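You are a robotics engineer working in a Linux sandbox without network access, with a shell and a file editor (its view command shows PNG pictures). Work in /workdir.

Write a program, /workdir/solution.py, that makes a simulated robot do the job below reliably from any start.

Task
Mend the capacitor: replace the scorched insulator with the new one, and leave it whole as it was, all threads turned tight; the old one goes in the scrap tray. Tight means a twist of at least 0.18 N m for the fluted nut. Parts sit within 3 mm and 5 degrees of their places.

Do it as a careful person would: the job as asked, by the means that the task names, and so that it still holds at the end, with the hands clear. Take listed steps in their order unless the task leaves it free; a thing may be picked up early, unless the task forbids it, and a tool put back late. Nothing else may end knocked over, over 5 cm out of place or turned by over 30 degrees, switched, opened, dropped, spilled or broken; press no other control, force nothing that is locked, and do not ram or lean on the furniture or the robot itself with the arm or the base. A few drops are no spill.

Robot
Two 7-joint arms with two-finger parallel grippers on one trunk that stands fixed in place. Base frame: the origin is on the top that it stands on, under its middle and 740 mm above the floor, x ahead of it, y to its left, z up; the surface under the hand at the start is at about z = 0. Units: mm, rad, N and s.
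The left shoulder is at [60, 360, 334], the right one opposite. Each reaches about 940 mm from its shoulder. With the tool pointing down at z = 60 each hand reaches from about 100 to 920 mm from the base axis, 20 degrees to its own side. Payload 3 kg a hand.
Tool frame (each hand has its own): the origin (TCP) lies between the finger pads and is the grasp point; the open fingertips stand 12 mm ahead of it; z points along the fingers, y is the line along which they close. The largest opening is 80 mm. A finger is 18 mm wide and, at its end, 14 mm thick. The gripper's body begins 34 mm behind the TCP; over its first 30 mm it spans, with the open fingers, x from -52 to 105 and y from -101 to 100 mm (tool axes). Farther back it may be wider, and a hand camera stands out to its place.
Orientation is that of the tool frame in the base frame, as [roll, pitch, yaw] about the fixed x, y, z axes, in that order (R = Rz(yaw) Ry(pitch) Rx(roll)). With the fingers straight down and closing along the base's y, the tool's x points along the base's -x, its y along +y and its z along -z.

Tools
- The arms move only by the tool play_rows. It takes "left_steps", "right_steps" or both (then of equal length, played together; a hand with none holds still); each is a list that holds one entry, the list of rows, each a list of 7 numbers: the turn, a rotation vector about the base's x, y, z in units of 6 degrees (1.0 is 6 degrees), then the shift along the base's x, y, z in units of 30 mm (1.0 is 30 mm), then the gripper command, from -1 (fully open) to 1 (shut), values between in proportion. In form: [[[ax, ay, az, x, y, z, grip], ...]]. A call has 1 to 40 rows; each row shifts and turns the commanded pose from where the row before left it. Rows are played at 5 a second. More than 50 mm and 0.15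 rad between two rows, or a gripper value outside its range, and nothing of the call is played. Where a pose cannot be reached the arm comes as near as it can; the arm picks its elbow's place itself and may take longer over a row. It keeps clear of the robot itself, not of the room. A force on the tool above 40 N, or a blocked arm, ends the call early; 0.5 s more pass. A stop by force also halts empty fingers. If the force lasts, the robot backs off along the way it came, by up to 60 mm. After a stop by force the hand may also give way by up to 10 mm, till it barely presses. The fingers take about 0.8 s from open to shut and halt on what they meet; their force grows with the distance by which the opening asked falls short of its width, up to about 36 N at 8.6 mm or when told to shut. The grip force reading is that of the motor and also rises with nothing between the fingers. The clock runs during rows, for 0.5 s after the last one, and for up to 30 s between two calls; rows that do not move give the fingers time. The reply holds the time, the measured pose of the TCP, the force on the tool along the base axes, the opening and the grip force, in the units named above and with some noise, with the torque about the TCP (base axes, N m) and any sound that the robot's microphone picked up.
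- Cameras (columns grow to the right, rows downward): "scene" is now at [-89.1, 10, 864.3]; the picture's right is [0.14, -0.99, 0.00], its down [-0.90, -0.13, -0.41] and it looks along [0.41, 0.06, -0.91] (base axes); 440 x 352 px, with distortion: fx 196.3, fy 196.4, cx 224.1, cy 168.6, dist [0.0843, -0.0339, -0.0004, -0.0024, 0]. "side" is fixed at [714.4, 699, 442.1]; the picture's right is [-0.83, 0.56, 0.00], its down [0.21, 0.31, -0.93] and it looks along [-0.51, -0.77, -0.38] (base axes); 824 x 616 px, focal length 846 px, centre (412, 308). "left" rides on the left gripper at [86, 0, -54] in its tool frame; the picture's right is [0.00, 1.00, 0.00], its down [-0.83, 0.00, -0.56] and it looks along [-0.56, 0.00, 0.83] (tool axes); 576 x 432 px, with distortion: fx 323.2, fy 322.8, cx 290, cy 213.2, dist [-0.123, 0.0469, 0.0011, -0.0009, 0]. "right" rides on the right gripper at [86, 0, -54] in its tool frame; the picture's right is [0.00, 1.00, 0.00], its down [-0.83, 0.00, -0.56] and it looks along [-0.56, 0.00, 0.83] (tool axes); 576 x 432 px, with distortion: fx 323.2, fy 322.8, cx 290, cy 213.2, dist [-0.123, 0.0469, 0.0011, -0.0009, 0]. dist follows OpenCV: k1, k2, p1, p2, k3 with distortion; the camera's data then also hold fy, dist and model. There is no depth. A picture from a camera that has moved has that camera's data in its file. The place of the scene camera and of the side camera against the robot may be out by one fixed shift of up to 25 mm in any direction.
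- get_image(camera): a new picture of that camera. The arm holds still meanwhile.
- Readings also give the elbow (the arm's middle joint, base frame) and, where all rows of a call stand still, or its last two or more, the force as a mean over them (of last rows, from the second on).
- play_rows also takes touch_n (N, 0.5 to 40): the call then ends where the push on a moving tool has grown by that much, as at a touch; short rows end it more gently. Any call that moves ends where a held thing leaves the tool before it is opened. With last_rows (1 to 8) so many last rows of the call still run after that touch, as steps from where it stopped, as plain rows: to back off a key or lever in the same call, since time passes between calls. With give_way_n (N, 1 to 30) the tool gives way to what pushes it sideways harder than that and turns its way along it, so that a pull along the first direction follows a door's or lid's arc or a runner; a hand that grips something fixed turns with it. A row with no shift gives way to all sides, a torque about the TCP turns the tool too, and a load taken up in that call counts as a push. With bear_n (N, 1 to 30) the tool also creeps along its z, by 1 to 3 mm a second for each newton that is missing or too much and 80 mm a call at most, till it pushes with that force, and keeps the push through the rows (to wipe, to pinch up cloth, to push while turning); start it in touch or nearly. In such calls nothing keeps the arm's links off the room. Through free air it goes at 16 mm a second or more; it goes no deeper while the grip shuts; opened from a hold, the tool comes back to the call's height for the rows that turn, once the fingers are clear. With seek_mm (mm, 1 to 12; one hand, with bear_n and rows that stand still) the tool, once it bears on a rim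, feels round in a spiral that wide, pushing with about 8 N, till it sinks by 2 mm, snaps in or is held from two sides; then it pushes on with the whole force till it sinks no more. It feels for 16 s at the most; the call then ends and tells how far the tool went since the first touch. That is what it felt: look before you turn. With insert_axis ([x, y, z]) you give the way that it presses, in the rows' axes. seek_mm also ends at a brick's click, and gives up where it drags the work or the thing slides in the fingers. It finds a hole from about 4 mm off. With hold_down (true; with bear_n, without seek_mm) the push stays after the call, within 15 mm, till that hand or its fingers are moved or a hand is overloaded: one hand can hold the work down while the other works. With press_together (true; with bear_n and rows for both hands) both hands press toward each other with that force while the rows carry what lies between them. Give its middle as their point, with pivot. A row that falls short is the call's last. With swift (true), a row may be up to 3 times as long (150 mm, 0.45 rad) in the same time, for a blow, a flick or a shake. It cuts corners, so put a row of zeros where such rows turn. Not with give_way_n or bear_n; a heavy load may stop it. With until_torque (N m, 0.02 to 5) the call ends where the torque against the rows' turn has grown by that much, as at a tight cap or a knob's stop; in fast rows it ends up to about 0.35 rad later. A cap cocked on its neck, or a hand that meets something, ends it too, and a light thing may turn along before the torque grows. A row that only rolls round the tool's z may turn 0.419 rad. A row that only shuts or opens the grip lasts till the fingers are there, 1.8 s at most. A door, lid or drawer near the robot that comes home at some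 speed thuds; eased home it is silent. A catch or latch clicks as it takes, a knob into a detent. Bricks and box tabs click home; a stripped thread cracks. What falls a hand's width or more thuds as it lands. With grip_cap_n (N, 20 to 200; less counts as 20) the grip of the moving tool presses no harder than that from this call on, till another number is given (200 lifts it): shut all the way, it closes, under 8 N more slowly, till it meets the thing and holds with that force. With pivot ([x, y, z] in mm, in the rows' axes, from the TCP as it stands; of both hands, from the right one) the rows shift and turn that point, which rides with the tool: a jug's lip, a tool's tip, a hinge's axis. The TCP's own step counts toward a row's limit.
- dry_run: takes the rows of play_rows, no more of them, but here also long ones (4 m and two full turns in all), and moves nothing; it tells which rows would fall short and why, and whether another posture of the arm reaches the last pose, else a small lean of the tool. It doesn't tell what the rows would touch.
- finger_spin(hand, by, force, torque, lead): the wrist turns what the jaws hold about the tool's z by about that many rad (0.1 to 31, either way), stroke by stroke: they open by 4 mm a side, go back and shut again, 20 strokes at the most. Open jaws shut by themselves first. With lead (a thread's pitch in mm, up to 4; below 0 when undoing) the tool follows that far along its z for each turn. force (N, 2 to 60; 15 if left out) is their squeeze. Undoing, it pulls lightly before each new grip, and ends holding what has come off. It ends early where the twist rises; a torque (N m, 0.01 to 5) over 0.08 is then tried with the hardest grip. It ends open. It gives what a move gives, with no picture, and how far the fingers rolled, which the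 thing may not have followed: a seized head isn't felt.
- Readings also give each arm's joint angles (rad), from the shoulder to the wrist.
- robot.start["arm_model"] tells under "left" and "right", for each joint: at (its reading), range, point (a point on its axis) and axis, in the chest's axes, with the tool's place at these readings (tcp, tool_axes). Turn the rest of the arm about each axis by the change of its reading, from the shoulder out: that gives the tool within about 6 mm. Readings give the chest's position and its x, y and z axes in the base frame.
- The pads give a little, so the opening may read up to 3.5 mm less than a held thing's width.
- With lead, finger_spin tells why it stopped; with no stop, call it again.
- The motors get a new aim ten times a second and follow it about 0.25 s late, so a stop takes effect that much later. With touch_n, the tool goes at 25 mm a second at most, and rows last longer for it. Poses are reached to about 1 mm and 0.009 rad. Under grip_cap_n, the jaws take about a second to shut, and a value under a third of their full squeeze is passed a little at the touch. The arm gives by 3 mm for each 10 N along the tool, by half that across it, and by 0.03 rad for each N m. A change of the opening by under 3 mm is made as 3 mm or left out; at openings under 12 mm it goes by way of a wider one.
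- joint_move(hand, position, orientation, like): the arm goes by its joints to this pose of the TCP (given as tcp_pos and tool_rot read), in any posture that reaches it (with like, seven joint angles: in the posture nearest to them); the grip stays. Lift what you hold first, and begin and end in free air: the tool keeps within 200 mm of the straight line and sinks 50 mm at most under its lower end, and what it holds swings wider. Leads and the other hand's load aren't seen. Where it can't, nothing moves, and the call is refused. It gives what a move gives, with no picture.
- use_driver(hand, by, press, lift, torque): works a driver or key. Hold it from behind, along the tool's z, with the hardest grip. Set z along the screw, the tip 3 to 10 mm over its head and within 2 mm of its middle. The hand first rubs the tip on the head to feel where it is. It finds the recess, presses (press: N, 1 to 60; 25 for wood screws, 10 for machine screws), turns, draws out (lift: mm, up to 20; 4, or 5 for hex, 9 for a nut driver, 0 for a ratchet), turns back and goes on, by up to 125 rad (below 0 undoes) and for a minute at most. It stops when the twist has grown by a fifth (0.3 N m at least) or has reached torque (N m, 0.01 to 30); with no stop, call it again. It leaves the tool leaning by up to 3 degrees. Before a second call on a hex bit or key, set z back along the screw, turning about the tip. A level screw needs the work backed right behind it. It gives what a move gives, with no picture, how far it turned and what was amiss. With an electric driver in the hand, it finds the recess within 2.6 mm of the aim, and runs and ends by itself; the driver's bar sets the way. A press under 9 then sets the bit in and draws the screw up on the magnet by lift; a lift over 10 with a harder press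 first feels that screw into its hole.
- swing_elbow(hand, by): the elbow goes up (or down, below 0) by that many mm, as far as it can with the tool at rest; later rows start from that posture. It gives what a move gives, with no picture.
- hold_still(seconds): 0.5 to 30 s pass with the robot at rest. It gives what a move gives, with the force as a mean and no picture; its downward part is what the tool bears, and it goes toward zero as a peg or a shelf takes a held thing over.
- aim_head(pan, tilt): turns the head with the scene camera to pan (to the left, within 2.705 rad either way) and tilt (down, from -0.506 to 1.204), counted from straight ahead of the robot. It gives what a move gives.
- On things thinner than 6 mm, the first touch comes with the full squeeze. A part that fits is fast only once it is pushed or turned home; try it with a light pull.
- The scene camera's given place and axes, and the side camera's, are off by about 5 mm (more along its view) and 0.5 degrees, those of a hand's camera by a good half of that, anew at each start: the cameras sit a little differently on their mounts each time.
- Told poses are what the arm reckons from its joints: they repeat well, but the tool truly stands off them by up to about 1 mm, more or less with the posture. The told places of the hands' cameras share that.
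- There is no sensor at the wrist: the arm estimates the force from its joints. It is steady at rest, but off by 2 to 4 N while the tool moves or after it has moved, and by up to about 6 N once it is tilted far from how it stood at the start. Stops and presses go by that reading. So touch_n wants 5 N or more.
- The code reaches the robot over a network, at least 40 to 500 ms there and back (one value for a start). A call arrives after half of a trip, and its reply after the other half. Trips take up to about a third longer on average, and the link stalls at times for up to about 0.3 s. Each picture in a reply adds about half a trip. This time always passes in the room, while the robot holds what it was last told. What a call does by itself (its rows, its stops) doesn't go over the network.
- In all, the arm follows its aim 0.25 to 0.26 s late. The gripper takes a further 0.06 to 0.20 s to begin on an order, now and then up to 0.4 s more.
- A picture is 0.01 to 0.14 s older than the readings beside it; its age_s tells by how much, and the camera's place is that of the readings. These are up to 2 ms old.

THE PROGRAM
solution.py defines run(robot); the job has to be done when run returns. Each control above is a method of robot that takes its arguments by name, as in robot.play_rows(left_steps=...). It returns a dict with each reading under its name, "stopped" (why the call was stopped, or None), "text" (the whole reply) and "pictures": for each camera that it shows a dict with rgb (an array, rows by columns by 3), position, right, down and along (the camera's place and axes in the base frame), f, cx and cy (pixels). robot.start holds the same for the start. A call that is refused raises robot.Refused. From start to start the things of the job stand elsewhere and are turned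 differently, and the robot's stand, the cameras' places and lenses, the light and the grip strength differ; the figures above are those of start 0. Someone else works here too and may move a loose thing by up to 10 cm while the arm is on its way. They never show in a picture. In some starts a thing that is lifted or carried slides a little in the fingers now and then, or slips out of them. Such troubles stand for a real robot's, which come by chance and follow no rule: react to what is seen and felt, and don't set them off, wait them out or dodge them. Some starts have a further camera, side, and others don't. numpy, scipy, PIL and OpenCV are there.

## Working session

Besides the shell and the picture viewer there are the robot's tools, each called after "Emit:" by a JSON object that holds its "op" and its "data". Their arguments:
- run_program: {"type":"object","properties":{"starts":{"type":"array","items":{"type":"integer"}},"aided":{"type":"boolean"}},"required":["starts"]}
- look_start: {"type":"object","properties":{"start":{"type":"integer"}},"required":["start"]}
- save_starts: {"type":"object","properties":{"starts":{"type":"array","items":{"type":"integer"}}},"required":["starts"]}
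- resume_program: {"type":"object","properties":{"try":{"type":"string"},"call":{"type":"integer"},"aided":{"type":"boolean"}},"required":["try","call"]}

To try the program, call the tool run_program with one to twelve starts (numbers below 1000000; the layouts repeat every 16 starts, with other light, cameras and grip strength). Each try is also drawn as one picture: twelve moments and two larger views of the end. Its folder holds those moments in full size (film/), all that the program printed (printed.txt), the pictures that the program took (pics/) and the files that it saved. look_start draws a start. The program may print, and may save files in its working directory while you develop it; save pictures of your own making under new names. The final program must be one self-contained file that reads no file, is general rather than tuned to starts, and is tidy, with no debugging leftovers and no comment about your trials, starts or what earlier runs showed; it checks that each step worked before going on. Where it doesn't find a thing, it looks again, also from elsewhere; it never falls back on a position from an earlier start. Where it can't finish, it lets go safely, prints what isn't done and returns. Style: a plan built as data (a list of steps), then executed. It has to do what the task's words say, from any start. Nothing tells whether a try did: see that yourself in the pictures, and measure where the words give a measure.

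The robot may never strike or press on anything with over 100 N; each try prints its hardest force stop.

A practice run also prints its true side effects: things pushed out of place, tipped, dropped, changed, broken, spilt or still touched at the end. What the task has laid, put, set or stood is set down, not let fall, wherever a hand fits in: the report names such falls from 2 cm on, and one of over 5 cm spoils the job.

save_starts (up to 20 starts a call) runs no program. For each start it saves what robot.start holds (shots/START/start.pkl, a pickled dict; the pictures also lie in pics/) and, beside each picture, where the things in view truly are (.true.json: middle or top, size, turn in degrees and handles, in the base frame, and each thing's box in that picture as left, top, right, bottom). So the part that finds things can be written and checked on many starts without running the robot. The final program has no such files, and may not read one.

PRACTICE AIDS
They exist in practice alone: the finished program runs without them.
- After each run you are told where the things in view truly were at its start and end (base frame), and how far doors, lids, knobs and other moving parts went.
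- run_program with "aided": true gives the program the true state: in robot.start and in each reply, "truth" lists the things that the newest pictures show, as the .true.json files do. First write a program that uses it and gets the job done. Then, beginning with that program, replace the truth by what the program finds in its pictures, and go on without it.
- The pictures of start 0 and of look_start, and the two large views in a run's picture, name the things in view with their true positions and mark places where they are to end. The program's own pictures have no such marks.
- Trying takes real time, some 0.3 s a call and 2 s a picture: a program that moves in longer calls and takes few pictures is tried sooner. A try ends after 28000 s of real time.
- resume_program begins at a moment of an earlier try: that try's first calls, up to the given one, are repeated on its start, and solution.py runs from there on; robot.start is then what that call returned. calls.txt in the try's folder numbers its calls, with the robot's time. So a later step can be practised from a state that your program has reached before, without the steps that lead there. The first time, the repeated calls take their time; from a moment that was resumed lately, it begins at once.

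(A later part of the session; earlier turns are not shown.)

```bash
                part.mounted = was_mounted
                raise Setback(f"the {part.name} would not come away")
        part.lift = 0.0

    def sits_well(self):
        """Whether the load is held level and by its middle."""
        clear = self.check_hold(self.arm.look())
        x, _, z, _, pitch, _ = self.arm.hold
        return clear and abs(x) < (18 if self.arm.load.kind.period else 4) and abs(pitch) < 0.07 and -19.5 < z < -8

    def fetch(self, part):
        """Get the part into the right hand, level and by its middle, if need be by way of the table."""
        for _ in range(4):
            if not self.arm.load:
                able = [arm for arm in (self.right, self.left) if len(self.grasps(part, arm)[0])]
                self.use(able[0] if able and not part.mounted else self.right)
                if self.arm.doubt > 2:
                    self.calibrate(part)
                self.pick(part)
            if self.sits_well() and self.arm is self.right:
                return
            self.lay_aside(part)
        raise Setback(f"the {part.name} would not sit well in the fingers")

    # setting down

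    def berths(self, part):
        """The poses on bare table at which the right hand can lay and take the part, and how awkward each is."""
        def jaws(kind):
            return Box(22, kind.grip.opening + 28, 0, 1)

        kind, free = part.kind, self.bare & np.isinf(self.heights(6, [part]))
        for other in self.things.values():
            if other is not part and other.berth is not None:
                free &= np.isinf(relief(other.berth, other.kind, [*other.kind.solids, jaws(other.kind)], 4))
        room = cv2.distanceTransform(free.astype(np.uint8), cv2.DIST_L2, 5) * 4
        spots, yaws = CELLS[::3, ::3][room[::3, ::3] > kind.width / 2 + 6], np.arange(-16, 25) * math.pi / 8
        poses = np.column_stack([np.repeat(spots, len(yaws), 0), np.zeros(len(spots) * len(yaws)),
                                 np.tile(yaws, len(spots))])
        poses = poses[self.right.reaches(poses + kind.grip.height * UP, 20)]
        needed = np.vstack([footprint(kind), lattice((-11, 11), np.array([-0.5, 0.5]) * jaws(kind).width)])
        elbow_room = cell_values(room, spread_out(poses, needed)).min(-1)
        poses, elbow_room = poses[elbow_room > 5], elbow_room[elbow_room > 5]
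        able, easy = (self.floor(self.right, poses, hand_underside(kind.grip.opening), margin, [part]) < 8
                      for margin in (14, 35))
        costs = (0.15 * np.linalg.norm(poses[:, :2] - self.capacitor.pose[:2], axis=1) + 25 * ~easy
                 + 2 * np.maximum(24 - elbow_room, 0) + 3 * np.abs(poses[:, 3] - self.capacitor.pose[3]))
        return poses[able], costs[able]

    def set_down(self, place, gap=14.0):
        """Lower the load at the place till it touches, and let go. Returns False if it met something else."""
        arm = self.arm
        self.travel(place + 30 * UP)
        droop = abs(math.sin(arm.hold[4])) * arm.load.kind.length / 2
        if not -6 < arm.touch_down(max(place[2], 12.0), early=7 + droop) < 3 + droop:
            return False
        part, level = arm.load, place[2] + arm.hold[2]
        arm.let_go(gap)
        part.pose[2] = level
        self.rise(arm.goal[2] + 40)
        return True

    def lay_aside(self, part):
        """Set the held part down on bare table, where the right hand can take it again."""
        arm = self.arm
        for _ in range(4):
            poses, costs = self.berths(part)
            poses = np.vstack([poses + turn * TURN for turn in (0, -math.pi, math.pi, -2 * math.pi)])
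            places, costs = arm.places_for(poses + arm.hold[3] * TURN), np.tile(costs, 4)
            costs[~arm.reaches(places, 15) | (self.floor(arm, places, arm.underside(), 5) > places[:, 2])] = np.inf
            place = self.choose(places, costs, f"lay the {part.name} aside")
            if self.set_down(place):
                part.berth = part.pose
                return
            self.bare &= np.linalg.norm(CELLS - place[:2], axis=-1) > part.kind.length / 2 + 30
        raise Setback(f"the {part.name} met something wherever it was to be laid")

    def sight_past_load(self, thing):
        """Look at the thing from beside it, so that the load doesn't hide it."""
        arm = self.arm
        for _ in range(4):
            ways = arm.places_for(wound_ways(thing.pose, math.pi))
            yaw = ways[(np.abs(ways[:, 3] - arm.goal[3]) + 10 * ~arm.reaches(ways)).argmin(), 3]
            if self.sight(thing, self.look_at(thing.pose[:2], 150, yaw, aside=105 if arm.load.kind.period else 0)):
                return
        raise Setback(f"the {thing.name} was not where the pictures had shown it")

    def lower_onto_studs(self, part):
        """Thread the held part onto the studs and lower it as far as it goes. Returns its height over its seat."""
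        arm, is_nut = self.arm, part.kind is NUT
        self.sight_past_load(self.capacitor)
        seats = wound_ways(self.seat_of(part), 0.05 if is_nut else math.pi)
        places = arm.places_for(seats)
        costs = 12 * np.abs(wrap(seats[:, 3] - self.capacitor.pose[3])) * (not is_nut) + 20 * ~arm.reaches(places, 12)
        costs[self.floor(arm, places, arm.underside(), 8, [self.capacitor]) > places[:, 2]] = np.inf
        yaw = self.choose(places, costs, f"put the {part.name} on")[3]

        def over_seat(height):
            seat = self.seat_of(part) + height * UP
            seat[3] = yaw + arm.hold[3] + (0.0 if is_nut else wrap(seat[3] - arm.hold[3] - yaw, math.pi))
            return arm.places_for(seat)

        studs = STUD_TOP - part.seat[1]
        self.travel(over_seat(studs + 15))
        view = arm.look()
        if not self.check_hold(view):
            raise Setback(f"the {part.name} has shifted in the fingers")
        if is_nut and not self.sight(self.capacitor, view):
            raise Setback("the capacitor has moved")
        arm.settle(over_seat(studs + 7))
        if arm.feel(over_seat(studs - 8)[2], pace=1.5, force=6.5):
            arm.seek()
        if arm.place[2] > over_seat(studs - 5)[2]:
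            raise Setback(f"the {part.name} did not find the studs")
        height = THREAD_LENGTH + 1 if is_nut else 0.0
        return height + arm.touch_down(over_seat(height)[2])

    # nuts

    def sweeps(self, nut, chassis=None, margin=3.0):
        """The unbroken runs of places through which the right hand can roll on the nut."""
        places = wound_ways(self.seat_of(nut, chassis) + NUT.grip.height * UP, 0.05)
        able = self.right.reaches(places, margin)
        able &= self.floor(self.right, places, hand_underside(NUT.grip.opening), 10, [self.capacitor]) < places[:, 2]
        return [places[first:last] for first, last in np.flatnonzero(np.diff([0, *able, 0])).reshape(-1, 2)]

    def stroke_range(self, nut):
        """With the fingers round the nut: the least and the most yaw that the hand can roll to."""
        arm, ends = self.arm, []
        run = min(self.sweeps(nut, margin=0), key=lambda run: np.abs(run[:, 3] - arm.goal[3]).min(), default=[arm.goal])
        for end in (run[0][3], run[-1][3]):
            way = np.linspace(arm.goal, [*arm.goal[:3], end], 38)
            ends.append(way[max(arm.rows_in_reach(way) - 1, 0), 3])
        low, high = ends[0] + 0.1, ends[1] - 0.1
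        if high - low < 0.4:
            raise Setback(f"the hand has no room to turn the {nut.name}")
        return low, min(high, low + 4.4)

    def measure_lift(self, nut):
        """With the open fingers round the nut: see how far above its seat it stands."""
        view, before = self.arm.look(), self.capacitor.pose
        if not self.recognise(self.capacitor, [view]) or np.linalg.norm((self.capacitor.pose - before)[:2]) > 5:
            raise Setback("the capacitor has moved")
        seat = self.seat_of(nut)
        stud = (inverse(view.hand) @ frame(*seat), [Peg(2.9, 0, STUD_TOP - nut.seat[1])])
        starts = [seat + lift * UP for lift in (nut.lift, 0, 2, 4, 6, 8)]
        support, pose = best_fits([view.screened_by(view.screens + [stud])], NUT.solids, on_table, starts,
                                  [0.05, 0.05, 2, 1e-6])[0]
        if support < 0.35:
            raise Setback(f"the {nut.name} is not to be seen between the fingers")
        nut.lift = float(np.clip(pose[2] - seat[2], 0, THREAD_LENGTH + 1))

    def reach_round(self, nut, yaw):
        """Roll the open fingers about the nut to the yaw, and centre them on it."""
        self.arm.roll(yaw)
        self.arm.settle(np.array([*self.pose_of(nut)[:3], yaw]) + NUT.grip.height * UP, within=0.8)

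    def stroke(self, nut, start, end, press=0.0):
        """Grip the nut at the yaw start and turn it to end, following its thread."""
        arm = self.arm
        self.reach_round(nut, start)
        arm.shut_on(nut)
        lift = float(np.clip(nut.lift + (end - start) * PITCH / (2 * math.pi), 0, THREAD_LENGTH + 0.5))
        if press:
            arm.play([arm.goal - press * UP])
        arm.roll(end, np.clip(lift - nut.lift, -0.2 * abs(end - start), 0.2 * abs(end - start)))
        nut.lift = lift

    def unscrew(self, nut):
        """Turn the nut off its stud and lift it away."""
        arm = self.arm
        self.approach(nut)
        low, high = self.stroke_range(nut)
        self.measure_lift(nut)
        unseen = 0.0
        for _ in range(math.ceil(20 * math.pi / (high - low))):
            self.stroke(nut, low, high)
            if nut.lift > THREAD_LENGTH - 1:
                place, z = arm.goal, arm.place[2]
                if not arm.feel(place[2] + 6, pace=1, force=6.5) and arm.place[2] > z + 4:
                    nut.lift += arm.place[2] - z
                    return self.lift_off(nut)
                arm.play(paced([arm.goal, place], 2, 1))
            arm.set_jaws(NUT.grip.opening - 2)
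            unseen += high - low
            if unseen > 8:
                unseen = 0.0
                self.measure_lift(nut)
        raise Setback(f"the {nut.name} did not come off its stud")

    def run_down(self, nut, low, high):
        """With the fingers round the nut: turn it down its thread till it is nearly home."""
        for _ in range(12):
            self.measure_lift(nut)
            if nut.lift < 0.8:
                return
            turn = min((nut.lift - 0.4) / PITCH * 2 * math.pi, 2 * 4.4)
            strokes = math.ceil(turn / (high - low) - 0.01)
            for _ in range(strokes):
                self.stroke(nut, high, high - turn / strokes, press=1.0 if nut.lift > THREAD_LENGTH - 1.5 else 0.0)
                self.arm.set_jaws(NUT.grip.opening - 2)
        raise Setback(f"the {nut.name} did not run down its thread")
EOF
cat > src/e_job.py <<'EOF'
# ---------------------------------------------------------------- the steps

class Job(Handling):
    """The steps of the plan. Each can be begun again after a setback, from whatever state that left."""

    home = None   # where the capacitor stood, if it had to be shifted

    def get_ready(self):
        """Raise both hands and park the left one."""
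        for self.arm in (self.right, self.left):
            self.arm.follow(at_height(self.arm.goal, max(self.arm.goal[2], 380)))
        self.use(self.right)

    def workable(self, chassis, margin):
        """Whether the right hand can do all its work on a capacitor at this pose."""
        places = wound_ways(chassis + 60 * UP, math.pi)
        able = self.right.reaches(places, margin)
        if able.any():
            able &= self.floor(self.right, places, hand_underside(80), 12, [self.capacitor]) < 60
        return able.any() and all(any(np.ptp(run[:, 3]) > 1.0 for run in self.sweeps(nut, chassis, margin))
                                  for nut in self.things.values() if nut.kind is NUT)

    def shift_capacitor(self, pose):
        """Lift the whole capacitor just off the table by its post, and set it down at the pose."""
        arm, capacitor = self.arm, self.capacitor
        self.approach(capacitor)
        arm.shut_on(capacitor)
        arm.take_up(capacitor)
        start, goal = arm.goal, arm.places_for(pose)
        goal[2:] = start[2], start[3] + wrap(goal[3] - start[3], math.pi)
        arm.play(paced([start, start + 10 * UP, goal + 10 * UP], 3, 0.02))
        arm.play(paced([arm.goal, goal], 1.5, 1))
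        arm.let_go()
        self.rise(arm.goal[2] + 70)
        if not self.sight(capacitor, arm.look()):
            raise Setback("the capacitor is not where it was set down")

    def make_room(self, capacitor):
        """Shift the capacitor a little, if it stands too near the robot for the hand."""
        if not self.workable(capacitor.pose, 2):
            own = np.isfinite(relief(capacitor.pose, CHASSIS, CHASSIS.solids, 25))
            free = (self.bare | own) & np.isinf(self.heights(15, [capacitor]))
            shifts = sorted(lattice(ticks(-130, 130, 10), ticks(-130, 130, 10)), key=np.linalg.norm)
            for pose in (capacitor.pose + [*shift, 0, 0] for shift in shifts):
                if cell_values(free, spread_out(pose, footprint(CHASSIS, 4))).all() and self.workable(pose, 14):
                    break
            else:
                raise Setback("there is no room to work on the capacitor")
            if self.home is None:
                self.home = capacitor.pose
            self.shift_capacitor(pose)
            if not self.workable(capacitor.pose, 2):
                raise Setback("the capacitor still stands too near the robot")
        ways = wound_ways(capacitor.pose + 60 * UP, math.pi)
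        ways = ways[self.right.reaches(ways, 2)]
        capacitor.pose[3] = ways[np.abs(ways[:, 3] - self.right.azimuth(capacitor.pose) - 0.8).argmin(), 3]

    def keep_room_for(self, *parts):
        """Choose a berth on the table for each of the parts that will need one, in this order."""
        for part in parts:
            if part.mounted or not (self.grasps(part, self.right)[1] < 45).any():
                poses, costs = self.berths(part)
                if not len(poses) and part.mounted:
                    self.survey()
                    raise Setback(f"there is no room for the {part.name} on the table")
                part.berth = poses[costs.argmin()] if len(poses) else None

    def take_off(self, part):
        """Take the part off the capacitor and lay it aside."""
        if part.mounted and part.kind is NUT:
            self.unscrew(part)
        elif part.mounted:
            self.pick(part)
        elif not self.arm.load:
            self.hunt(part)
            if part.pose[2] < 2:
                return
            self.pick(part)
        self.check_hold(self.arm.look())
        self.lay_aside(part)

    def scrap(self, part):
        """Take the part off the capacitor and lay it in the scrap tray."""
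        arm = self.right
        self.fetch(part)
        self.sight_past_load(self.tray)
        poses, slides = slid_along(wound_ways(at_height(self.tray.pose, TRAY_FLOOR), math.pi), 20)
        places = arm.places_for(poses)
        costs = slides + 30 * ~arm.reaches(places, 12)
        costs[self.floor(arm, places, arm.underside(), 8, [self.tray]) > places[:, 2]] = np.inf
        if not self.set_down(self.choose(places, costs, "get into the scrap tray"), gap=7):
            raise Setback(f"the {part.name} met something on its way into the tray")
        self.rise(130)
        if not (self.recognise(part, [arm.look()]) and self.in_tray(part)):
            raise Setback(f"the {part.name} is not to be seen in the tray")

    def in_tray(self, part):
        corners = seen_from(self.tray.pose, spread_out(part.pose, footprint(part.kind)))
        return (np.abs(corners) < [TRAY.length / 2, TRAY.width / 2]).all()

    def put_on(self, part):
        """Put the part on the studs."""
        arm, is_nut = self.right, part.kind is NUT
        if not part.mounted:
            self.fetch(part)
            height = self.lower_onto_studs(part)
            if not -3 < height < (THREAD_LENGTH + 5 if is_nut else 4):
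                raise Setback(f"the {part.name} came to rest {height:.1f} mm above its seat")
            arm.let_go()
            part.mounted, part.lift, part.berth = True, min(height, THREAD_LENGTH + 1) if is_nut else 0.0, None
        if not is_nut:
            self.rise(150)
            view = arm.look()
            if not self.sight(self.capacitor, view):
                raise Setback("the capacitor has moved")
            if not self.in_place(part, view):
                part.mounted = False
                raise Setback(f"the {part.name} is not to be seen on its seat")

    def screw_tight(self, nut):
        """Run the nut down and turn it till the twist rises, give it a firm turn more, and try the twist again."""
        arm, firm = self.right, False
        self.approach(nut)
        low, high = self.stroke_range(nut)
        self.run_down(nut, low, high)
        for torque in (0.3,) * 7 + (0.25,) * 3 + (0.21,) * 3:
            self.reach_round(nut, high)
            rolled = arm.spin(min(high - low, 2.0), torque)
            self.measure_lift(nut)
            tight = rolled is not None and nut.lift < 0.9
            if tight and firm and rolled < 0.4:
                nut.lift = 0.0
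                return
            firm = tight
            if firm:
                self.stroke(nut, high, high - 0.4)
                arm.set_jaws(NUT.grip.opening)
        raise Setback(f"the {nut.name} did not come tight")

    def put_back(self, capacitor):
        """Set the capacitor where it stood, if it was shifted."""
        if self.home is not None:
            self.shift_capacitor(self.home)
            if np.linalg.norm((capacitor.pose - self.home)[:2]) > 15:
                raise Setback("the capacitor is not back where it stood")

    def inspect(self, capacitor):
        """See that every part sits in its place."""
        view = self.look_at(capacitor.pose[:2], 170, capacitor.pose[3], ahead=35)
        if not self.sight(capacitor, view):
            raise Setback("the capacitor has moved")
        astray = [part.name for part in self.mounted() if not self.in_place(part, view)]
        if astray:
            raise Setback("not seen in its place: " + ", ".join(astray))

    def withdraw(self):
        self.rise(330)

    def recover(self):
        """After a setback: open empty fingers, and come up out of the things."""
        arm = self.arm
        if arm.load is self.capacitor:
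            arm.feel(CHASSIS.grip.height, pace=1.5, force=25)
            arm.let_go()
        if not arm.load and arm.opening < 20:
            arm.set_jaws(min(arm.width + 14, 80.0) if arm.width > 5 else 38.0)
        self.rise(self.route(arm.goal)[0, 2])

    def put_down(self):
        """Lay the load aside; where there is no room for that, set it on whatever is under the hand."""
        if self.arm.load:
            try:
                self.lay_aside(self.arm.load)
            finally:
                if self.arm.load:
                    self.arm.touch_down(-self.arm.hold[2])
                    self.arm.let_go()

    def give_up(self):
        """Put down what is held, and leave the hands clear."""
        for ending in (self.recover, self.put_down, self.withdraw):
            try:
                ending()
            except (Setback, self.robot.Refused) as trouble:
                print(f"While letting go: {trouble}")


PLAN = [
    (Job.get_ready,),
    (Job.survey, "leaflet", "capacitor"),
    (Job.calibrate, "capacitor"),
    (Job.survey, "leaflet", "capacitor", "scrap tray", "new insulator"),
    (Job.make_room, "capacitor"),
    (Job.keep_room_for, "terminal plate", "clamp bridge", "new insulator", "first nut", "second nut"),
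    (Job.take_off, "first nut"),
    (Job.take_off, "second nut"),
    (Job.take_off, "clamp bridge"),
    (Job.take_off, "terminal plate"),
    (Job.scrap, "scorched insulator"),
    (Job.put_on, "new insulator"),
    (Job.put_on, "terminal plate"),
    (Job.put_on, "clamp bridge"),
    (Job.put_on, "first nut"),
    (Job.screw_tight, "first nut"),
    (Job.put_on, "second nut"),
    (Job.screw_tight, "second nut"),
    (Job.put_back, "capacitor"),
    (Job.inspect, "capacitor"),
    (Job.withdraw,),
]
GOES = 6


def title(step):
    return " ".join([step[0].__name__.replace("_", " "), ", ".join(step[1:])]).strip()


def carry_out(job, step):
    """Have up to GOES goes at a step. Returns whether it worked."""
    action, *names = step
    for go in range(GOES):
        try:
            if go:
                job.recover()
            action(job, *(job.things[name] for name in names))
            return True
        except (Setback, job.robot.Refused) as trouble:
            print(f"{title(step)}: {trouble}")
    return False


def run(robot):
    job = Job(robot)
    for number, step in enumerate(PLAN):
        if not carry_out(job, step):
            job.give_up()
            print("Not done: " + "; ".join(title(left) for left in PLAN[number:]))
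            return
    print("The capacitor is mended and the scorched insulator lies in the scrap tray.")
EOF
python3 - <<'EOF'
s=open('/workdir/dev/harness.py').read()
s=s.replace('''_r(np.r_[(s.arm.mount @ inverse(s.arm.told_mount))[:3, 3], Rotation.from_matrix((s.arm.mount @ inverse(s.arm.told_mount))[:3, :3]).as_rotvec()])''','''"cam " + _r(s.arm.mount[:3, 3])''')
s=s.replace('''_state["truth"] = r.get("truth") or []; _log("PIC", k["camera"])''','''_state["truth"] = r.get("truth") or []; _log("PIC", k["camera"]); _watch()''')
s=s.replace('''_TRUE = {''','''def _watch():
    """Log true changes of things that the program doesn't expect."""
    seen, job = _state.setdefault("seen", {}), _state.get("job")
    for t in _state["truth"]:
        if "centre" not in t or t["name"] in ("stand-off", "lower plate"): continue
        c = np.array(t["centre"], float)
        mine = [q for q in job.things.values() if _TRUE.get(q.name, q.name) == t["name"]]
        known = [job.arm.load_pose() if q is job.arm.load else job.pose_of(q) for q in mine if (job.capacitor.pose if q.mounted else q.pose) is not None]
        off = min([np.linalg.norm(k[:2] - c[:2]) for k in known], default=None)
        old = seen.setdefault(t["name"], [])
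        new = bool(old) and min(np.linalg.norm(c - o) for o in old[-4:]) > 8
        if (new and (off is None or off > 12)) or ((t.get("tilt") or 0) > 8 and new): _log("UNEXPECTED", t["name"], t["centre"], "yaw", t.get("yaw"), "tilt", t.get("tilt"), "was", old[-1])
        if new or not old: old.append(c)

_TRUE = {''')
s=s.replace('''_trace(Arm, "settle"''','''_trace(Arm, "touch_down", lambda s, *a: "", False)
_trace(Arm, "seek", lambda s, *a: "at %s" % _r(s.place), False)
_trace(Job, "keep_room_for", lambda s, *a: " ".join(_r(p.berth) for p in a), False)
_trace(Arm, "settle"''')
s=s.replace("PLAN = [(getattr","PLAN = [(getattr")
open('/workdir/dev/harness.py','w').write(s)
s=open('/workdir/dev/off.py').read()
s=s.replace("View(pic(calls,n),t,frame(*corr)@t,","View(pic(calls,n),hand_frame(r,side),frame(*corr)@t,")
open('/workdir/dev/off.py','w').write(s)
EOF
ls src; python3 build.py dev; cat dev/layouts.py | head -30
```

```text
a_vision.py
b_arm.py
c_bench.py
d_handling.py
e_job.py
1765 lines
import pickle, json, glob, numpy as np, cv2
S=0.42
def px(x,y): return (int((760-y)*S*0.72),int((850-x)*S*0.72))
tiles=[]
for s in range(16):
    st=pickle.load(open(f'shots/{s}/start.pkl','rb'))
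    T={}
    for f in sorted(glob.glob(f'shots/{s}/pics/*.true.json')):
        j=json.load(open(f)); j=j if isinstance(j,list) else j.get('things',j)
        for t in j: T[(t['name'],tuple(t.get('centre',t.get('top',[0]))))]=t
    im=np.full((290,430,3),255,np.uint8)
    for t in T.values():
        c=t.get('centre',t.get('top')); sz=t['size']; a=np.radians(t.get('yaw',0))
        R=np.array([[np.cos(a),-np.sin(a)],[np.sin(a),np.cos(a)]])
        P=np.array([[1,1],[1,-1],[-1,-1],[-1,1]])*np.array(sz[:2])/2@R.T+c[:2]
        col={'scrap tray':(0,0,255),'leaflet':(0,150,0),'new insulator':(200,0,200),'capacitor chassis':(255,0,0)}.get(t['name'],(150,150,150))
        cv2.polylines(im,[np.array([px(*p) for p in P])],True,col,1)
    for h in('left','right'):
        p=st[h+'_tcp_pos']; cv2.drawMarker(im,px(*p[:2]),(0,0,0),cv2.MARKER_CROSS,8); cv2.putText(im,'%s%d'%(h[0],p[2]),px(*p[:2]),0,0.35,(0,0,0))
    for y in(360,-360): cv2.circle(im,px(60,y),int(80*S*.72),(0,0,0),1)
    cv2.circle(im,px(60,-360),int(300*S*.72),(200,200,200),1);cv2.circle(im,px(60,-360),int(780*S*.72),(200,200,200),1)
    cv2.circle(im,px(0,0),int(50*S*.72),(0,0,0),1)
    cv2.putText(im,str(s),(5,15),0,0.5,(0,0,0)); cv2.rectangle(im,(0,0),(429,289),(0,0,0))
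    tiles.append(im)

cv2.imwrite('pics/layouts.png',np.vstack([np.hstack(tiles[i*4:i*4+4]) for i in range(4)]))
```

```bash
cd /workdir; ls; wc -l src/*.py dev/harness.py build.py; cat build.py; cat src/a_vision.py
```

```text
build.py
dev
pics
runs
shots
solution.py
src
start0
  492 src/a_vision.py
  296 src/b_arm.py
  295 src/c_bench.py
  273 src/d_handling.py
  239 src/e_job.py
  159 dev/harness.py
    6 build.py
 1760 total
"""build.py [dev [NAME=value ...]]: joins src/*.py into solution.py; dev appends the logging harness."""
import sys,glob
s="\n\n".join(open(f).read() for f in sorted(glob.glob('/workdir/src/[a-z]_*.py')))
if sys.argv[1:2]==['dev']:
    s+="\n"+"\n".join(sys.argv[2:])+"\n"+"".join("_EXP_SRC=%r\n"%open(eval(a[5:])).read() for a in sys.argv[2:] if a.startswith("_EXP="))+open('/workdir/dev/harness.py').read()
open('/workdir/solution.py','w').write(s); compile(s,'solution.py','exec'); print(len(s.split('\n')),'lines')
import copy
import math
import re
from dataclasses import dataclass, replace

import cv2
import numpy as np
from scipy.spatial.transform import Rotation

# ---------------------------------------------------------------- frames
# Lengths are mm, angles rad. A frame is a 4 x 4 matrix. The "hand frame" is the
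# tool frame turned so that z points up and the hand camera looks along +x.

FLIP = np.diag([-1.0, 1.0, -1.0])


def frame(x=0.0, y=0.0, z=0.0, yaw=0.0, pitch=0.0, roll=0.0):
    m = np.eye(4)
    m[:3, :3] = Rotation.from_euler("xyz", [roll, pitch, yaw]).as_matrix()
    m[:3, 3] = x, y, z
    return m


def apply(m, points):
    return np.asarray(points, float) @ m[:3, :3].T + m[:3, 3]


def inverse(m):
    return np.linalg.inv(m)


def yaw_of(m):
    return math.atan2(m[1, 0], m[0, 0])


def heading(angle):
    return np.array([math.cos(angle), math.sin(angle)])


def wrap(angle, period=2 * math.pi):
    return (angle + period / 2) % period - period / 2


def hand_frame(reading, side):
    m = frame(*reading[side + "_tcp_pos"], *reading[side + "_tool_rot"][::-1])
    m[:3, :3] = m[:3, :3] @ FLIP
    return m


def camera_frame(picture):
    m = np.eye(4)
    m[:3] = np.column_stack([picture[key] for key in ("right", "down", "along", "position")])
    m[:3, :3] = Rotation.from_matrix(m[:3, :3]).as_matrix()
    return m


# ---------------------------------------------------------------- solids

def line(a, b, step=3.0):
    """Points along a straight edge, with its direction at each."""
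    a, b = np.array(a, float), np.array(b, float)
    length = np.linalg.norm(b - a)
    n = int(np.clip(length / step, 2, 60))
    return np.hstack([a + np.outer((np.arange(n) + 0.5) / n, b - a), np.tile((b - a) / length, (n, 1))])


def arc(x, y, z, radius, middle=0.0, half=math.pi):
    """Points along a level arc, with its direction at each."""
    n = max(3, int(half * max(radius, 8) / 1.2))
    a = middle + half * (2 * (np.arange(n) + 0.5) / n - 1)
    c, s = np.cos(a), np.sin(a)
    return np.column_stack([x + radius * c, y + radius * s, np.full(n, z), -s, c, np.zeros(n)])


def crossing(start, step, low, high):
    """The stretch of t over which start + t * step lies between low and high."""
    step = np.where(np.abs(step) < 1e-9, 1e-9, step)
    a, b = (low - start) / step, (high - start) / step
    return np.minimum(a, b), np.maximum(a, b)


@dataclass(frozen=True)
class Box:
    length: float
    width: float
    bottom: float
    top: float
    x: float = 0.0
    y: float = 0.0
    bevel: float = 0.0

    def edges(self, eye):
        corners = np.array([[1, -1], [1, 1], [-1, 1], [-1, -1]]) * [self.length / 2, self.width / 2] + [self.x, self.y]
        found = []
        for k, (a, b) in enumerate(zip(corners, np.roll(corners, -1, 0))):
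            out = heading(k * math.pi / 2)
            slant = (eye[:2] - a) @ out / max(eye[2] - self.top, 1.0)
            levels = [(self.bevel, self.top) if slant < -1 else (0.0, self.top - self.bevel)]
            if slant * (self.top - self.bottom) > 0.012 * np.linalg.norm(eye - [*(a + b) / 2, self.top]):
                levels.append((0.0, self.bottom + self.bevel))
            found += [line([*a - inset * out, z], [*b - inset * out, z]) for inset, z in levels]
        return np.vstack(found)

    def hides(self, points, eye):
        half = np.array([self.length, self.width]) / 2 + 1.0
        low, high = [*([self.x, self.y] - half), self.bottom], [*([self.x, self.y] + half), self.top]
        near, far = crossing(points, eye - points, np.array(low), np.array(high))
        return np.maximum(near.max(1), 1e-3) < np.minimum(far.min(1), 1.0)

    def heights(self, xy, margin):
        inside = (np.abs(xy - [self.x, self.y]) < np.array([self.length, self.width]) / 2 + margin).all(-1)
        return np.where(inside, self.top, -np.inf)


@dataclass(frozen=True)
class Peg:
    radius: float
    bottom: float
    top: float
    x: float = 0.0
    y: float = 0.0
    bevel: float = 0.0

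    def edges(self, eye):
        away = np.array([self.x, self.y]) - eye[:2]
        middle, top = math.atan2(away[1], away[0]), self.top - self.bevel
        if np.linalg.norm(away) * (top - self.bottom) < 0.01 * eye[2] ** 2 or np.linalg.norm(away) < 1.5 * self.radius:
            return arc(self.x, self.y, top, self.radius)
        half = math.acos(self.radius / np.linalg.norm(away))
        found = [arc(self.x, self.y, top, self.radius, middle, math.pi - half),
                 arc(self.x, self.y, self.bottom, self.radius, middle + math.pi, half)]
        for side in (-half, half):
            foot = np.array([self.x, self.y]) - self.radius * heading(middle + side)
            found.append(line([*foot, self.bottom], [*foot, top], 1.2))
        return np.vstack(found)

    def hides(self, points, eye):
        step = eye - points
        near, far = crossing(points[:, 2], step[:, 2], self.bottom, self.top)
        near, far = np.maximum(near, 1e-3), np.minimum(far, 1.0)
        offset = points[:, :2] - [self.x, self.y]
        t = np.clip(-(offset * step[:, :2]).sum(1) / ((step[:, :2] ** 2).sum(1) + 1e-9), near, far)
        return (near < far) & (np.linalg.norm(offset + t[:, None] * step[:, :2], axis=1) < self.radius + 1.0)

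    def heights(self, xy, margin):
        return np.where(np.linalg.norm(xy - [self.x, self.y], axis=-1) < self.radius + margin, self.top, -np.inf)


@dataclass(frozen=True)
class Ring:
    """The rim of a hole, or a round mark."""
    radius: float
    top: float
    x: float = 0.0
    y: float = 0.0

    def edges(self, eye):
        return arc(self.x, self.y, self.top, self.radius)

    def hides(self, points, eye):
        return np.zeros(len(points), bool)


@dataclass(frozen=True)
class Easel:
    """A sheet that leans back from y = foot, on a stand that reaches as far behind the origin."""
    length: float
    foot: float
    slope: float
    top: float

    def edges(self, eye):
        x, back = self.length / 2, self.foot + (self.top - 4) / self.slope
        corners = [(-x, self.foot, 4), (x, self.foot, 4), (x, back, self.top), (-x, back, self.top)]
        return np.vstack([line(a, b) for a, b in zip(corners, corners[1:] + corners[:1])])

    def hides(self, points, eye):
        start, end = (self.slope * (p[..., 1] - self.foot) - p[..., 2] for p in (points, eye))
        met = points + (start / (start - end + 1e-9))[:, None] * (eye - points)
        return (start * end < 0) & (np.abs(met[:, 0]) < self.length / 2 + 5) & (met[:, 2] < self.top)

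    def heights(self, xy, margin):
        inside = (np.abs(xy) < np.array([self.length / 2, -self.foot]) + margin + 5).all(-1)
        return np.where(inside, np.clip(self.slope * (xy[..., 1] + margin + 5 - self.foot), 10, self.top), -np.inf)


def bodies(solids):
    return [solid for solid in solids if not isinstance(solid, Ring)]


def fingers(opening):
    """The two fingers in the hand frame."""
    pads = [Box(20, 17, -13, 14, 0, side * (opening / 2 + 8)) for side in (-1, 1)]
    return pads + [Box(24, 45, 10, 50, 0, side * (opening / 2 + 27)) for side in (-1, 1)]


# ---------------------------------------------------------------- pictures

class View:
    """One picture of a hand camera, with the pose of the hand and what stands in its way."""

    def __init__(self, picture, hand, mount, screens):
        self.hand, self.mount, self.screens = hand, mount, screens
        self.focal = np.array([picture["f"], picture.get("fy", picture["f"])])
        self.centre = np.array([picture["cx"], picture["cy"]])
        self.dist = np.resize(np.append(picture.get("dist", []), np.zeros(5)), 5)
        self.image = cv2.GaussianBlur(picture["rgb"].astype(np.float32), (0, 0), 0.7)
        self.log = np.log(cv2.GaussianBlur(self.image, (0, 0), 1.0) + 10)
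        self.size = np.array(self.image.shape[1::-1])

    def screened_by(self, screens):
        """The same view with other screens: pairs of a frame (in the hand frame) and solids."""
        view = copy.copy(self)
        view.screens = screens
        return view

    def from_base(self):
        return inverse(self.hand @ self.mount)

    def project(self, points):
        """Pixels of points that are given in the camera's frame, and which of them are in the picture."""
        x, y = (points[..., k] / np.maximum(points[..., 2], 1.0) for k in (0, 1))
        k1, k2, p1, p2, k3 = self.dist
        r2 = np.minimum(x * x + y * y, 2.5)
        gain = 1 + r2 * (k1 + r2 * (k2 + r2 * k3))
        pixels = np.stack([x * gain + 2 * p1 * x * y + p2 * (r2 + 2 * x * x),
                           y * gain + 2 * p2 * x * y + p1 * (r2 + 2 * y * y)], -1) * self.focal + self.centre
        return pixels, (points[..., 2] > 1) & (r2 < 2.5) & ((pixels > 3) & (pixels < self.size - 4)).all(-1)

    def screened(self, points):
        """Which points (camera frame) the screens hide."""
        hidden = np.zeros(len(points), bool)
        for pose, solids in self.screens:
            m = inverse(pose) @ self.mount
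            local = apply(m, points)
            for solid in solids:
                hidden |= solid.hides(local, m[:3, 3])
        return hidden

    def outline(self, solids, to_camera):
        """The visible edge points of the solids: places, pixels and normals in the picture."""
        eye = inverse(to_camera)[:3, 3]
        found = []
        for solid in solids:
            edges = solid.edges(eye)
            for other in solids:
                if other is not solid:
                    edges = edges[~other.hides(edges[:, :3], eye)]
            found.append(edges)
        edges = np.vstack(found)
        points = apply(to_camera, edges[:, :3])
        pixels, inside = self.project(points)
        along = self.project(apply(to_camera, edges[:, :3] + 0.5 * edges[:, 3:]))[0] - pixels
        along /= np.linalg.norm(along, axis=1, keepdims=True) + 1e-9
        keep = inside & ~self.screened(points)
        return edges[keep, :3], pixels[keep], (along[:, ::-1] * [1, -1])[keep]

    def steepness(self, pixels, normals, offsets):
        """How fast the colour changes across each edge point, at the given offsets along its normal."""
        if not len(pixels):
            return np.zeros((0, len(offsets)))
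        change = 0
        for sideways in (-1.5, 0, 1.5):
            at = (pixels + sideways * normals[:, ::-1] * [1, -1])[:, None] + offsets[:, None] * normals[:, None]
            ahead, behind = (cv2.remap(self.image, (at + d * normals[:, None]).astype(np.float32), None,
                                       cv2.INTER_CUBIC, borderMode=cv2.BORDER_REPLICATE) for d in (0.5, -0.5))
            change = change + (ahead - behind) / 3
        return np.linalg.norm(change, axis=2)

    def nearest_edges(self, pixels, normals, span):
        """For each point the offset of the likeliest edge within span pixels, and a weight for it."""
        offsets = np.arange(-span - 0.5, span + 0.75, 0.5)
        steep = self.steepness(pixels, normals, offsets)
        left, mid, right = steep[:, :-2], steep[:, 1:-1], steep[:, 2:]
        clear = np.clip((mid - 1.5) / 6, 0, 1) * ((mid >= left) & (mid > right))
        best = (clear * np.minimum(mid, 25) ** 0.7 * np.exp(-(offsets[1:-1] / span) ** 2)).argmax(1)
        left, mid, right, clear = (a[np.arange(len(best)), best] for a in (left, mid, right, clear))
        return offsets[1 + best] + 0.25 * (right - left) / np.maximum(2 * mid - left - right, 1e-6) * (clear > 0), clear


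def fit(views, solids, to_camera, start, spread, spans=(6, 3, 2, 2)):
    """Fit the edges of the solids to the pictures.

    to_camera(x, view) is their frame for the parameters x, which begin at start and are known to about spread;
    the first two are level shifts. Returns the support, from 0 to 1, and the parameters. The support is the share
    of the visible edges that the pictures bear out, with lengthwise and crosswise edges counting alike.
    """
    start, spread = np.array(start, float), np.array(spread, float)
    x = start.copy()
    for span in spans:
        matches, weights = [], []
        for view in views:
            points, pixels, normals = view.outline(solids, to_camera(x, view))
            offsets, clear = view.nearest_edges(pixels, normals, span)
            matches.append((view, points, pixels + offsets[:, None] * normals, normals))
            weights.append(clear)
        weights = np.concatenate(weights)
        if len(weights) < 12:
            return 0.0, x

        def misses(values):
            return np.concatenate([((view.project(apply(to_camera(values, view), points))[0] - seen) * normals).sum(1)
                                   for view, points, seen, normals in matches])

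        miss = misses(x)
        slopes = np.column_stack([(misses(x + 0.01 * step) - miss) * 100 for step in np.diag(spread)])
        change = np.zeros(len(x))
        for scale in (span / 2, span / 3, span / 4, span / 4):
            weighted = slopes.T * weights / (1 + ((miss + slopes @ change) / scale) ** 2)
            change = -np.linalg.solve(weighted @ slopes + np.eye(len(x)), weighted @ miss + (x - start) / spread)
        x = x + change * spread
    shifts = slopes[:, :2] / (np.linalg.norm(slopes[:, :2], axis=1, keepdims=True) + 1e-9)
    borne = shifts[(np.abs(misses(x)) < 1.0) & (weights > 0.2)]
    return math.sqrt(max(np.linalg.det(borne.T @ borne), 0) / np.linalg.det(shifts.T @ shifts + np.eye(2))), x


def best_fits(views, solids, to_camera, starts, spread):
    """The fits from the most promising of the starts, the best first."""
    if len(starts) > 5:
        starts = sorted(starts, key=lambda start: -fit(views, solids, to_camera, start, spread, (6,))[0])[:5]
    return sorted((fit(views, solids, to_camera, start, spread) for start in starts), key=lambda found: -found[0])


def on_table(x, view):
    return view.from_base() @ frame(*x)


def in_hand(x, view):
    return inverse(view.mount) @ frame(*x)


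def level_map(view, values, xs, ys, z):
    """A picture's values laid onto the level z; NaN where that place isn't seen."""
    grid = np.stack([*np.meshgrid(xs, ys, indexing="ij"), np.full((len(xs), len(ys)), z)], -1)
    points = apply(view.from_base(), grid.reshape(-1, 3))
    pixels, seen = view.project(points)
    seen[seen] = ~view.screened(points[seen])
    laid = cv2.remap(values, pixels.reshape(len(xs), len(ys), 2).astype(np.float32), None, cv2.INTER_LINEAR)
    laid[~seen.reshape(len(xs), len(ys))] = np.nan
    return laid


def search(views, kind, centre, reach, yaws, grain, count):
    """The count best places (x, y, z, yaw) around centre for an outline that stands out in the kind's tint."""
    cell = grain / 2
    steps = int(reach / grain)
    border = int((np.hypot(*kind.border[:, :2].T).max() + grain) / cell) + 2
    ticks = cell * np.arange(-2 * steps - border, 2 * steps + border + 1)
    xs, ys = centre[0] + ticks, centre[1] + ticks
    places = np.stack(np.meshgrid(xs[border:-border:2], ys[border:-border:2], indexing="ij"), -1)
    maps = {z: np.array([level_map(view, view.log @ np.float32(kind.tint), xs, ys, centre[2] + z) for view in views])
            for z in np.unique(kind.border[:, 4:])}
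    to_eyes = np.float32([inverse(view.from_base())[:2, 3] - places for view in views])

    def at(z, offset):
        i, j = border + np.round(offset / cell).astype(int)
        return maps[z][:, i:i + 4 * steps + 1:2, j:j + 4 * steps + 1:2]

    scores = []
    for yaw in yaws:
        turn = frame(yaw=yaw)[:2, :2]
        total = seen = 0
        for x, y, nx, ny, facing_z, averted_z in kind.border:
            point, out = turn @ [x, y], turn @ [nx, ny]
            contrast = at(averted_z, point - grain * out) - at(averted_z, point + grain * out)
            if facing_z != averted_z:
                contrast = np.where(to_eyes @ np.float32(out) > point @ out,
                                    at(facing_z, point - grain * out) - at(facing_z, point + grain * out), contrast)
            total = total + np.nansum(np.clip(contrast, -1, 1), 0)
            seen = seen + np.isfinite(contrast).sum(0)
        scores.append(total / (seen + 0.3 * len(kind.border)))
    scores = np.array(scores)
    best_yaw, scores = scores.argmax(0), scores.max(0)
    found = []
    while len(found) < count and scores.max() > 0.2:
        index = np.unravel_index(scores.argmax(), scores.shape)
        found.append(np.array([*places[index], centre[2], yaws[best_yaw[index]]]))
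        scores[np.linalg.norm(places - places[index], axis=-1) < 4 * grain] = 0
    return found


def bare_table(views, xs, ys, sure_places):
    """Where the pictures show bare table: smooth, of the table's hue, and joined to the sure places."""
    bare = np.zeros((len(xs), len(ys)), bool)
    sure = tuple(np.abs(ticks[:, None] - sure_places[:, k]).argmin(0) for k, ticks in enumerate((xs, ys)))
    for view in views:
        grey = view.log.mean(2)
        rough = np.hypot(cv2.Sobel(grey, cv2.CV_32F, 1, 0), cv2.Sobel(grey, cv2.CV_32F, 0, 1)) / 8
        layers = np.dstack([cv2.dilate(rough, np.ones((3, 3))), cv2.blur(view.log - grey[..., None], (5, 5))])
        laid = level_map(view, layers, xs, ys, 0.0)
        if np.isfinite(laid[sure][:, 0]).sum() < 10:
            continue
        hue = np.nanmedian(laid[sure], 0)[1:]
        smooth = (laid[..., 0] < 0.03) & (np.linalg.norm(laid[..., 1:] - hue, axis=2) < 0.08)
        smooth = cv2.morphologyEx(smooth.astype(np.uint8), cv2.MORPH_OPEN, np.ones((3, 3)))
        labels = cv2.connectedComponents(smooth, connectivity=4)[1]
        votes = np.bincount(labels[sure], minlength=labels.max() + 1)
        bare |= (labels > 0) & (votes[labels] >= 3)
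    return bare


# ---------------------------------------------------------------- the things of the job
# Each has its origin under its middle and x along its length. A pose is (x, y, z, yaw).

@dataclass(frozen=True)
class Grip:
    width: float        # between the shut jaws
    height: float       # of the TCP over the thing's underside
    opening: float      # of the jaws on the way there
    play: float = 0.0   # how far from the middle the jaws may take it; 0 if they take it by a round part


@dataclass(frozen=True, eq=False)
class Kind:
    length: float
    width: float
    height: float
    solids: tuple
    border: np.ndarray       # outline points: x, y, outward normal, height if that side is seen, height if not
    tint: tuple              # weights of log red, green, blue under which that outline stands out by about 1
    grip: Grip = None
    grain: float = 6.0       # step of the search for it
    period: float = math.pi  # the turn after which it looks the same; 0 if round


def oblong_border(length, width, bottom, top):
    sides = [(length * t, s * width / 2, 0, s, bottom, top) for t in np.linspace(-0.44, 0.44, 8) for s in (-1, 1)]
    ends = [(s * length / 2, width * t, s, 0, bottom, top) for t in np.linspace(-0.3, 0.3, 5) for s in (-1, 1)]
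    return np.array(sides + ends, float)


def round_border(radius, bottom, top):
    return np.array([(*radius * heading(a), *heading(a), bottom, top) for a in np.arange(16) * math.pi / 8])


def easel_border(easel):
    foot = [(x, easel.foot, 0, -1, 4, 4) for x in np.linspace(-0.45, 0.45, 12) * easel.length]
    sides = [(s * easel.length / 2, easel.foot + z / easel.slope, s, 0, z + 4, z + 4)
             for z in (20, 50, 80, 120, 160, 200) for s in (-1, 1)]
    return np.array(foot + sides, float)


def holes(radius, top):
    return tuple(Ring(radius, top, x) for x in STUDS)


STUDS = (-50.0, 50.0)
STUD_TOP = 92.0
THREAD_LENGTH = 7.0
PITCH = 1.25
REST_HEIGHT = 22.0
TRAY_FLOOR = 4.0
BASE_TOP = 14.0
EASEL = Easel(420, -96, 1.73, 264)

CHASSIS = Kind(220, 110, STUD_TOP,
               (Box(220, 110, 0, BASE_TOP, bevel=2), Box(140, 40, 42, 48, bevel=0.5),
                *(Ring(3.3, 16.5, x, y) for x in (-95, 95) for y in (-40, 40)),
                *(Peg(4, 48, STUD_TOP, x, bevel=1.2) for x in STUDS)),
               oblong_border(220, 110, 2, 12), (-2.5, 0, 2.5), Grip(14, 85, 30))
NEW_INSULATOR = Kind(176, 54, 5, (Box(176, 54, 0, 5), *holes(5, 5)), oblong_border(176, 54, 5, 5), (1, 1, 1),
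                     Grip(54, 11.7, 78, 60))
OLD_INSULATOR = replace(NEW_INSULATOR, tint=(1, 2.5, -2))
TERMINAL_PLATE = Kind(140, 40, 38, (Box(140, 40, 0, 6, bevel=0.5), Peg(7, 6, 38, bevel=1), *holes(5, 6)),
                      round_border(7, 8, 37), (1, 1, -2), Grip(40, 12.7, 58, 40), grain=4)
BRIDGE = Kind(132, 28, 10, (Box(132, 28, 0, 10, bevel=0.3), Ring(8, 10), *holes(5, 10)),
              oblong_border(132, 28, 0, 10), (2.5, -1, -2), Grip(28, 13.2, 46, 45))
NUT = Kind(26, 26, 14, (Peg(12.15, 3, 14, bevel=0.3), Ring(4.2, 14)), round_border(12.2, 3, 14),
           (-0.7, -0.7, -0.7), Grip(24.5, 14, 38), grain=4, period=0)
TRAY = Kind(240, 110, 35, (Box(240, 110, 0, 35, bevel=1),), oblong_border(240, 110, 0, 35), (1.4, -0.7, -0.7))
LEAFLET = Kind(420, 193, 265, (EASEL,), easel_border(EASEL), (1.6, 1, 0.4), grain=9, period=2 * math.pi)


def leeway(kind, doubt):
    """How far a fit may move a thing of this kind from where it begins."""
    if not kind.period:
        return np.array([kind.grain, kind.grain, 0.05 * doubt ** 2, 1e-6])
    return np.array([kind.grain, kind.grain, doubt, 1.6 * kind.grain / kind.length])


def spot(views, kind, solids, last, reach, levels, doubt):
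    """Candidates (support, pose) for a thing on one of the levels within reach of its last pose, the best first."""
    is_round = np.ptp(np.hypot(*kind.border[:, :2].T)) < 1
    notch = 1.6 * kind.grain / kind.length
    turns = np.arange(-kind.period / 2, kind.period / 2, notch) if kind.period else np.zeros(1)
    coarse, fine = (np.zeros(1), np.zeros(1)) if is_round else (turns, notch * np.linspace(-1, 1, 7))
    starts = [last]
    for level in levels:
        for rough in search(views, kind, [*last[:2], level], reach, last[3] + coarse, kind.grain, 3):
            for start in search(views, kind, rough[:3], 1.7 * kind.grain, rough[3] + fine, kind.grain / 2.5, 1):
                starts += [start + [0, 0, 0, turn] for turn in (turns[::2] if is_round else [0])]
    return best_fits(views, solids, on_table, starts, leeway(kind, doubt))
```

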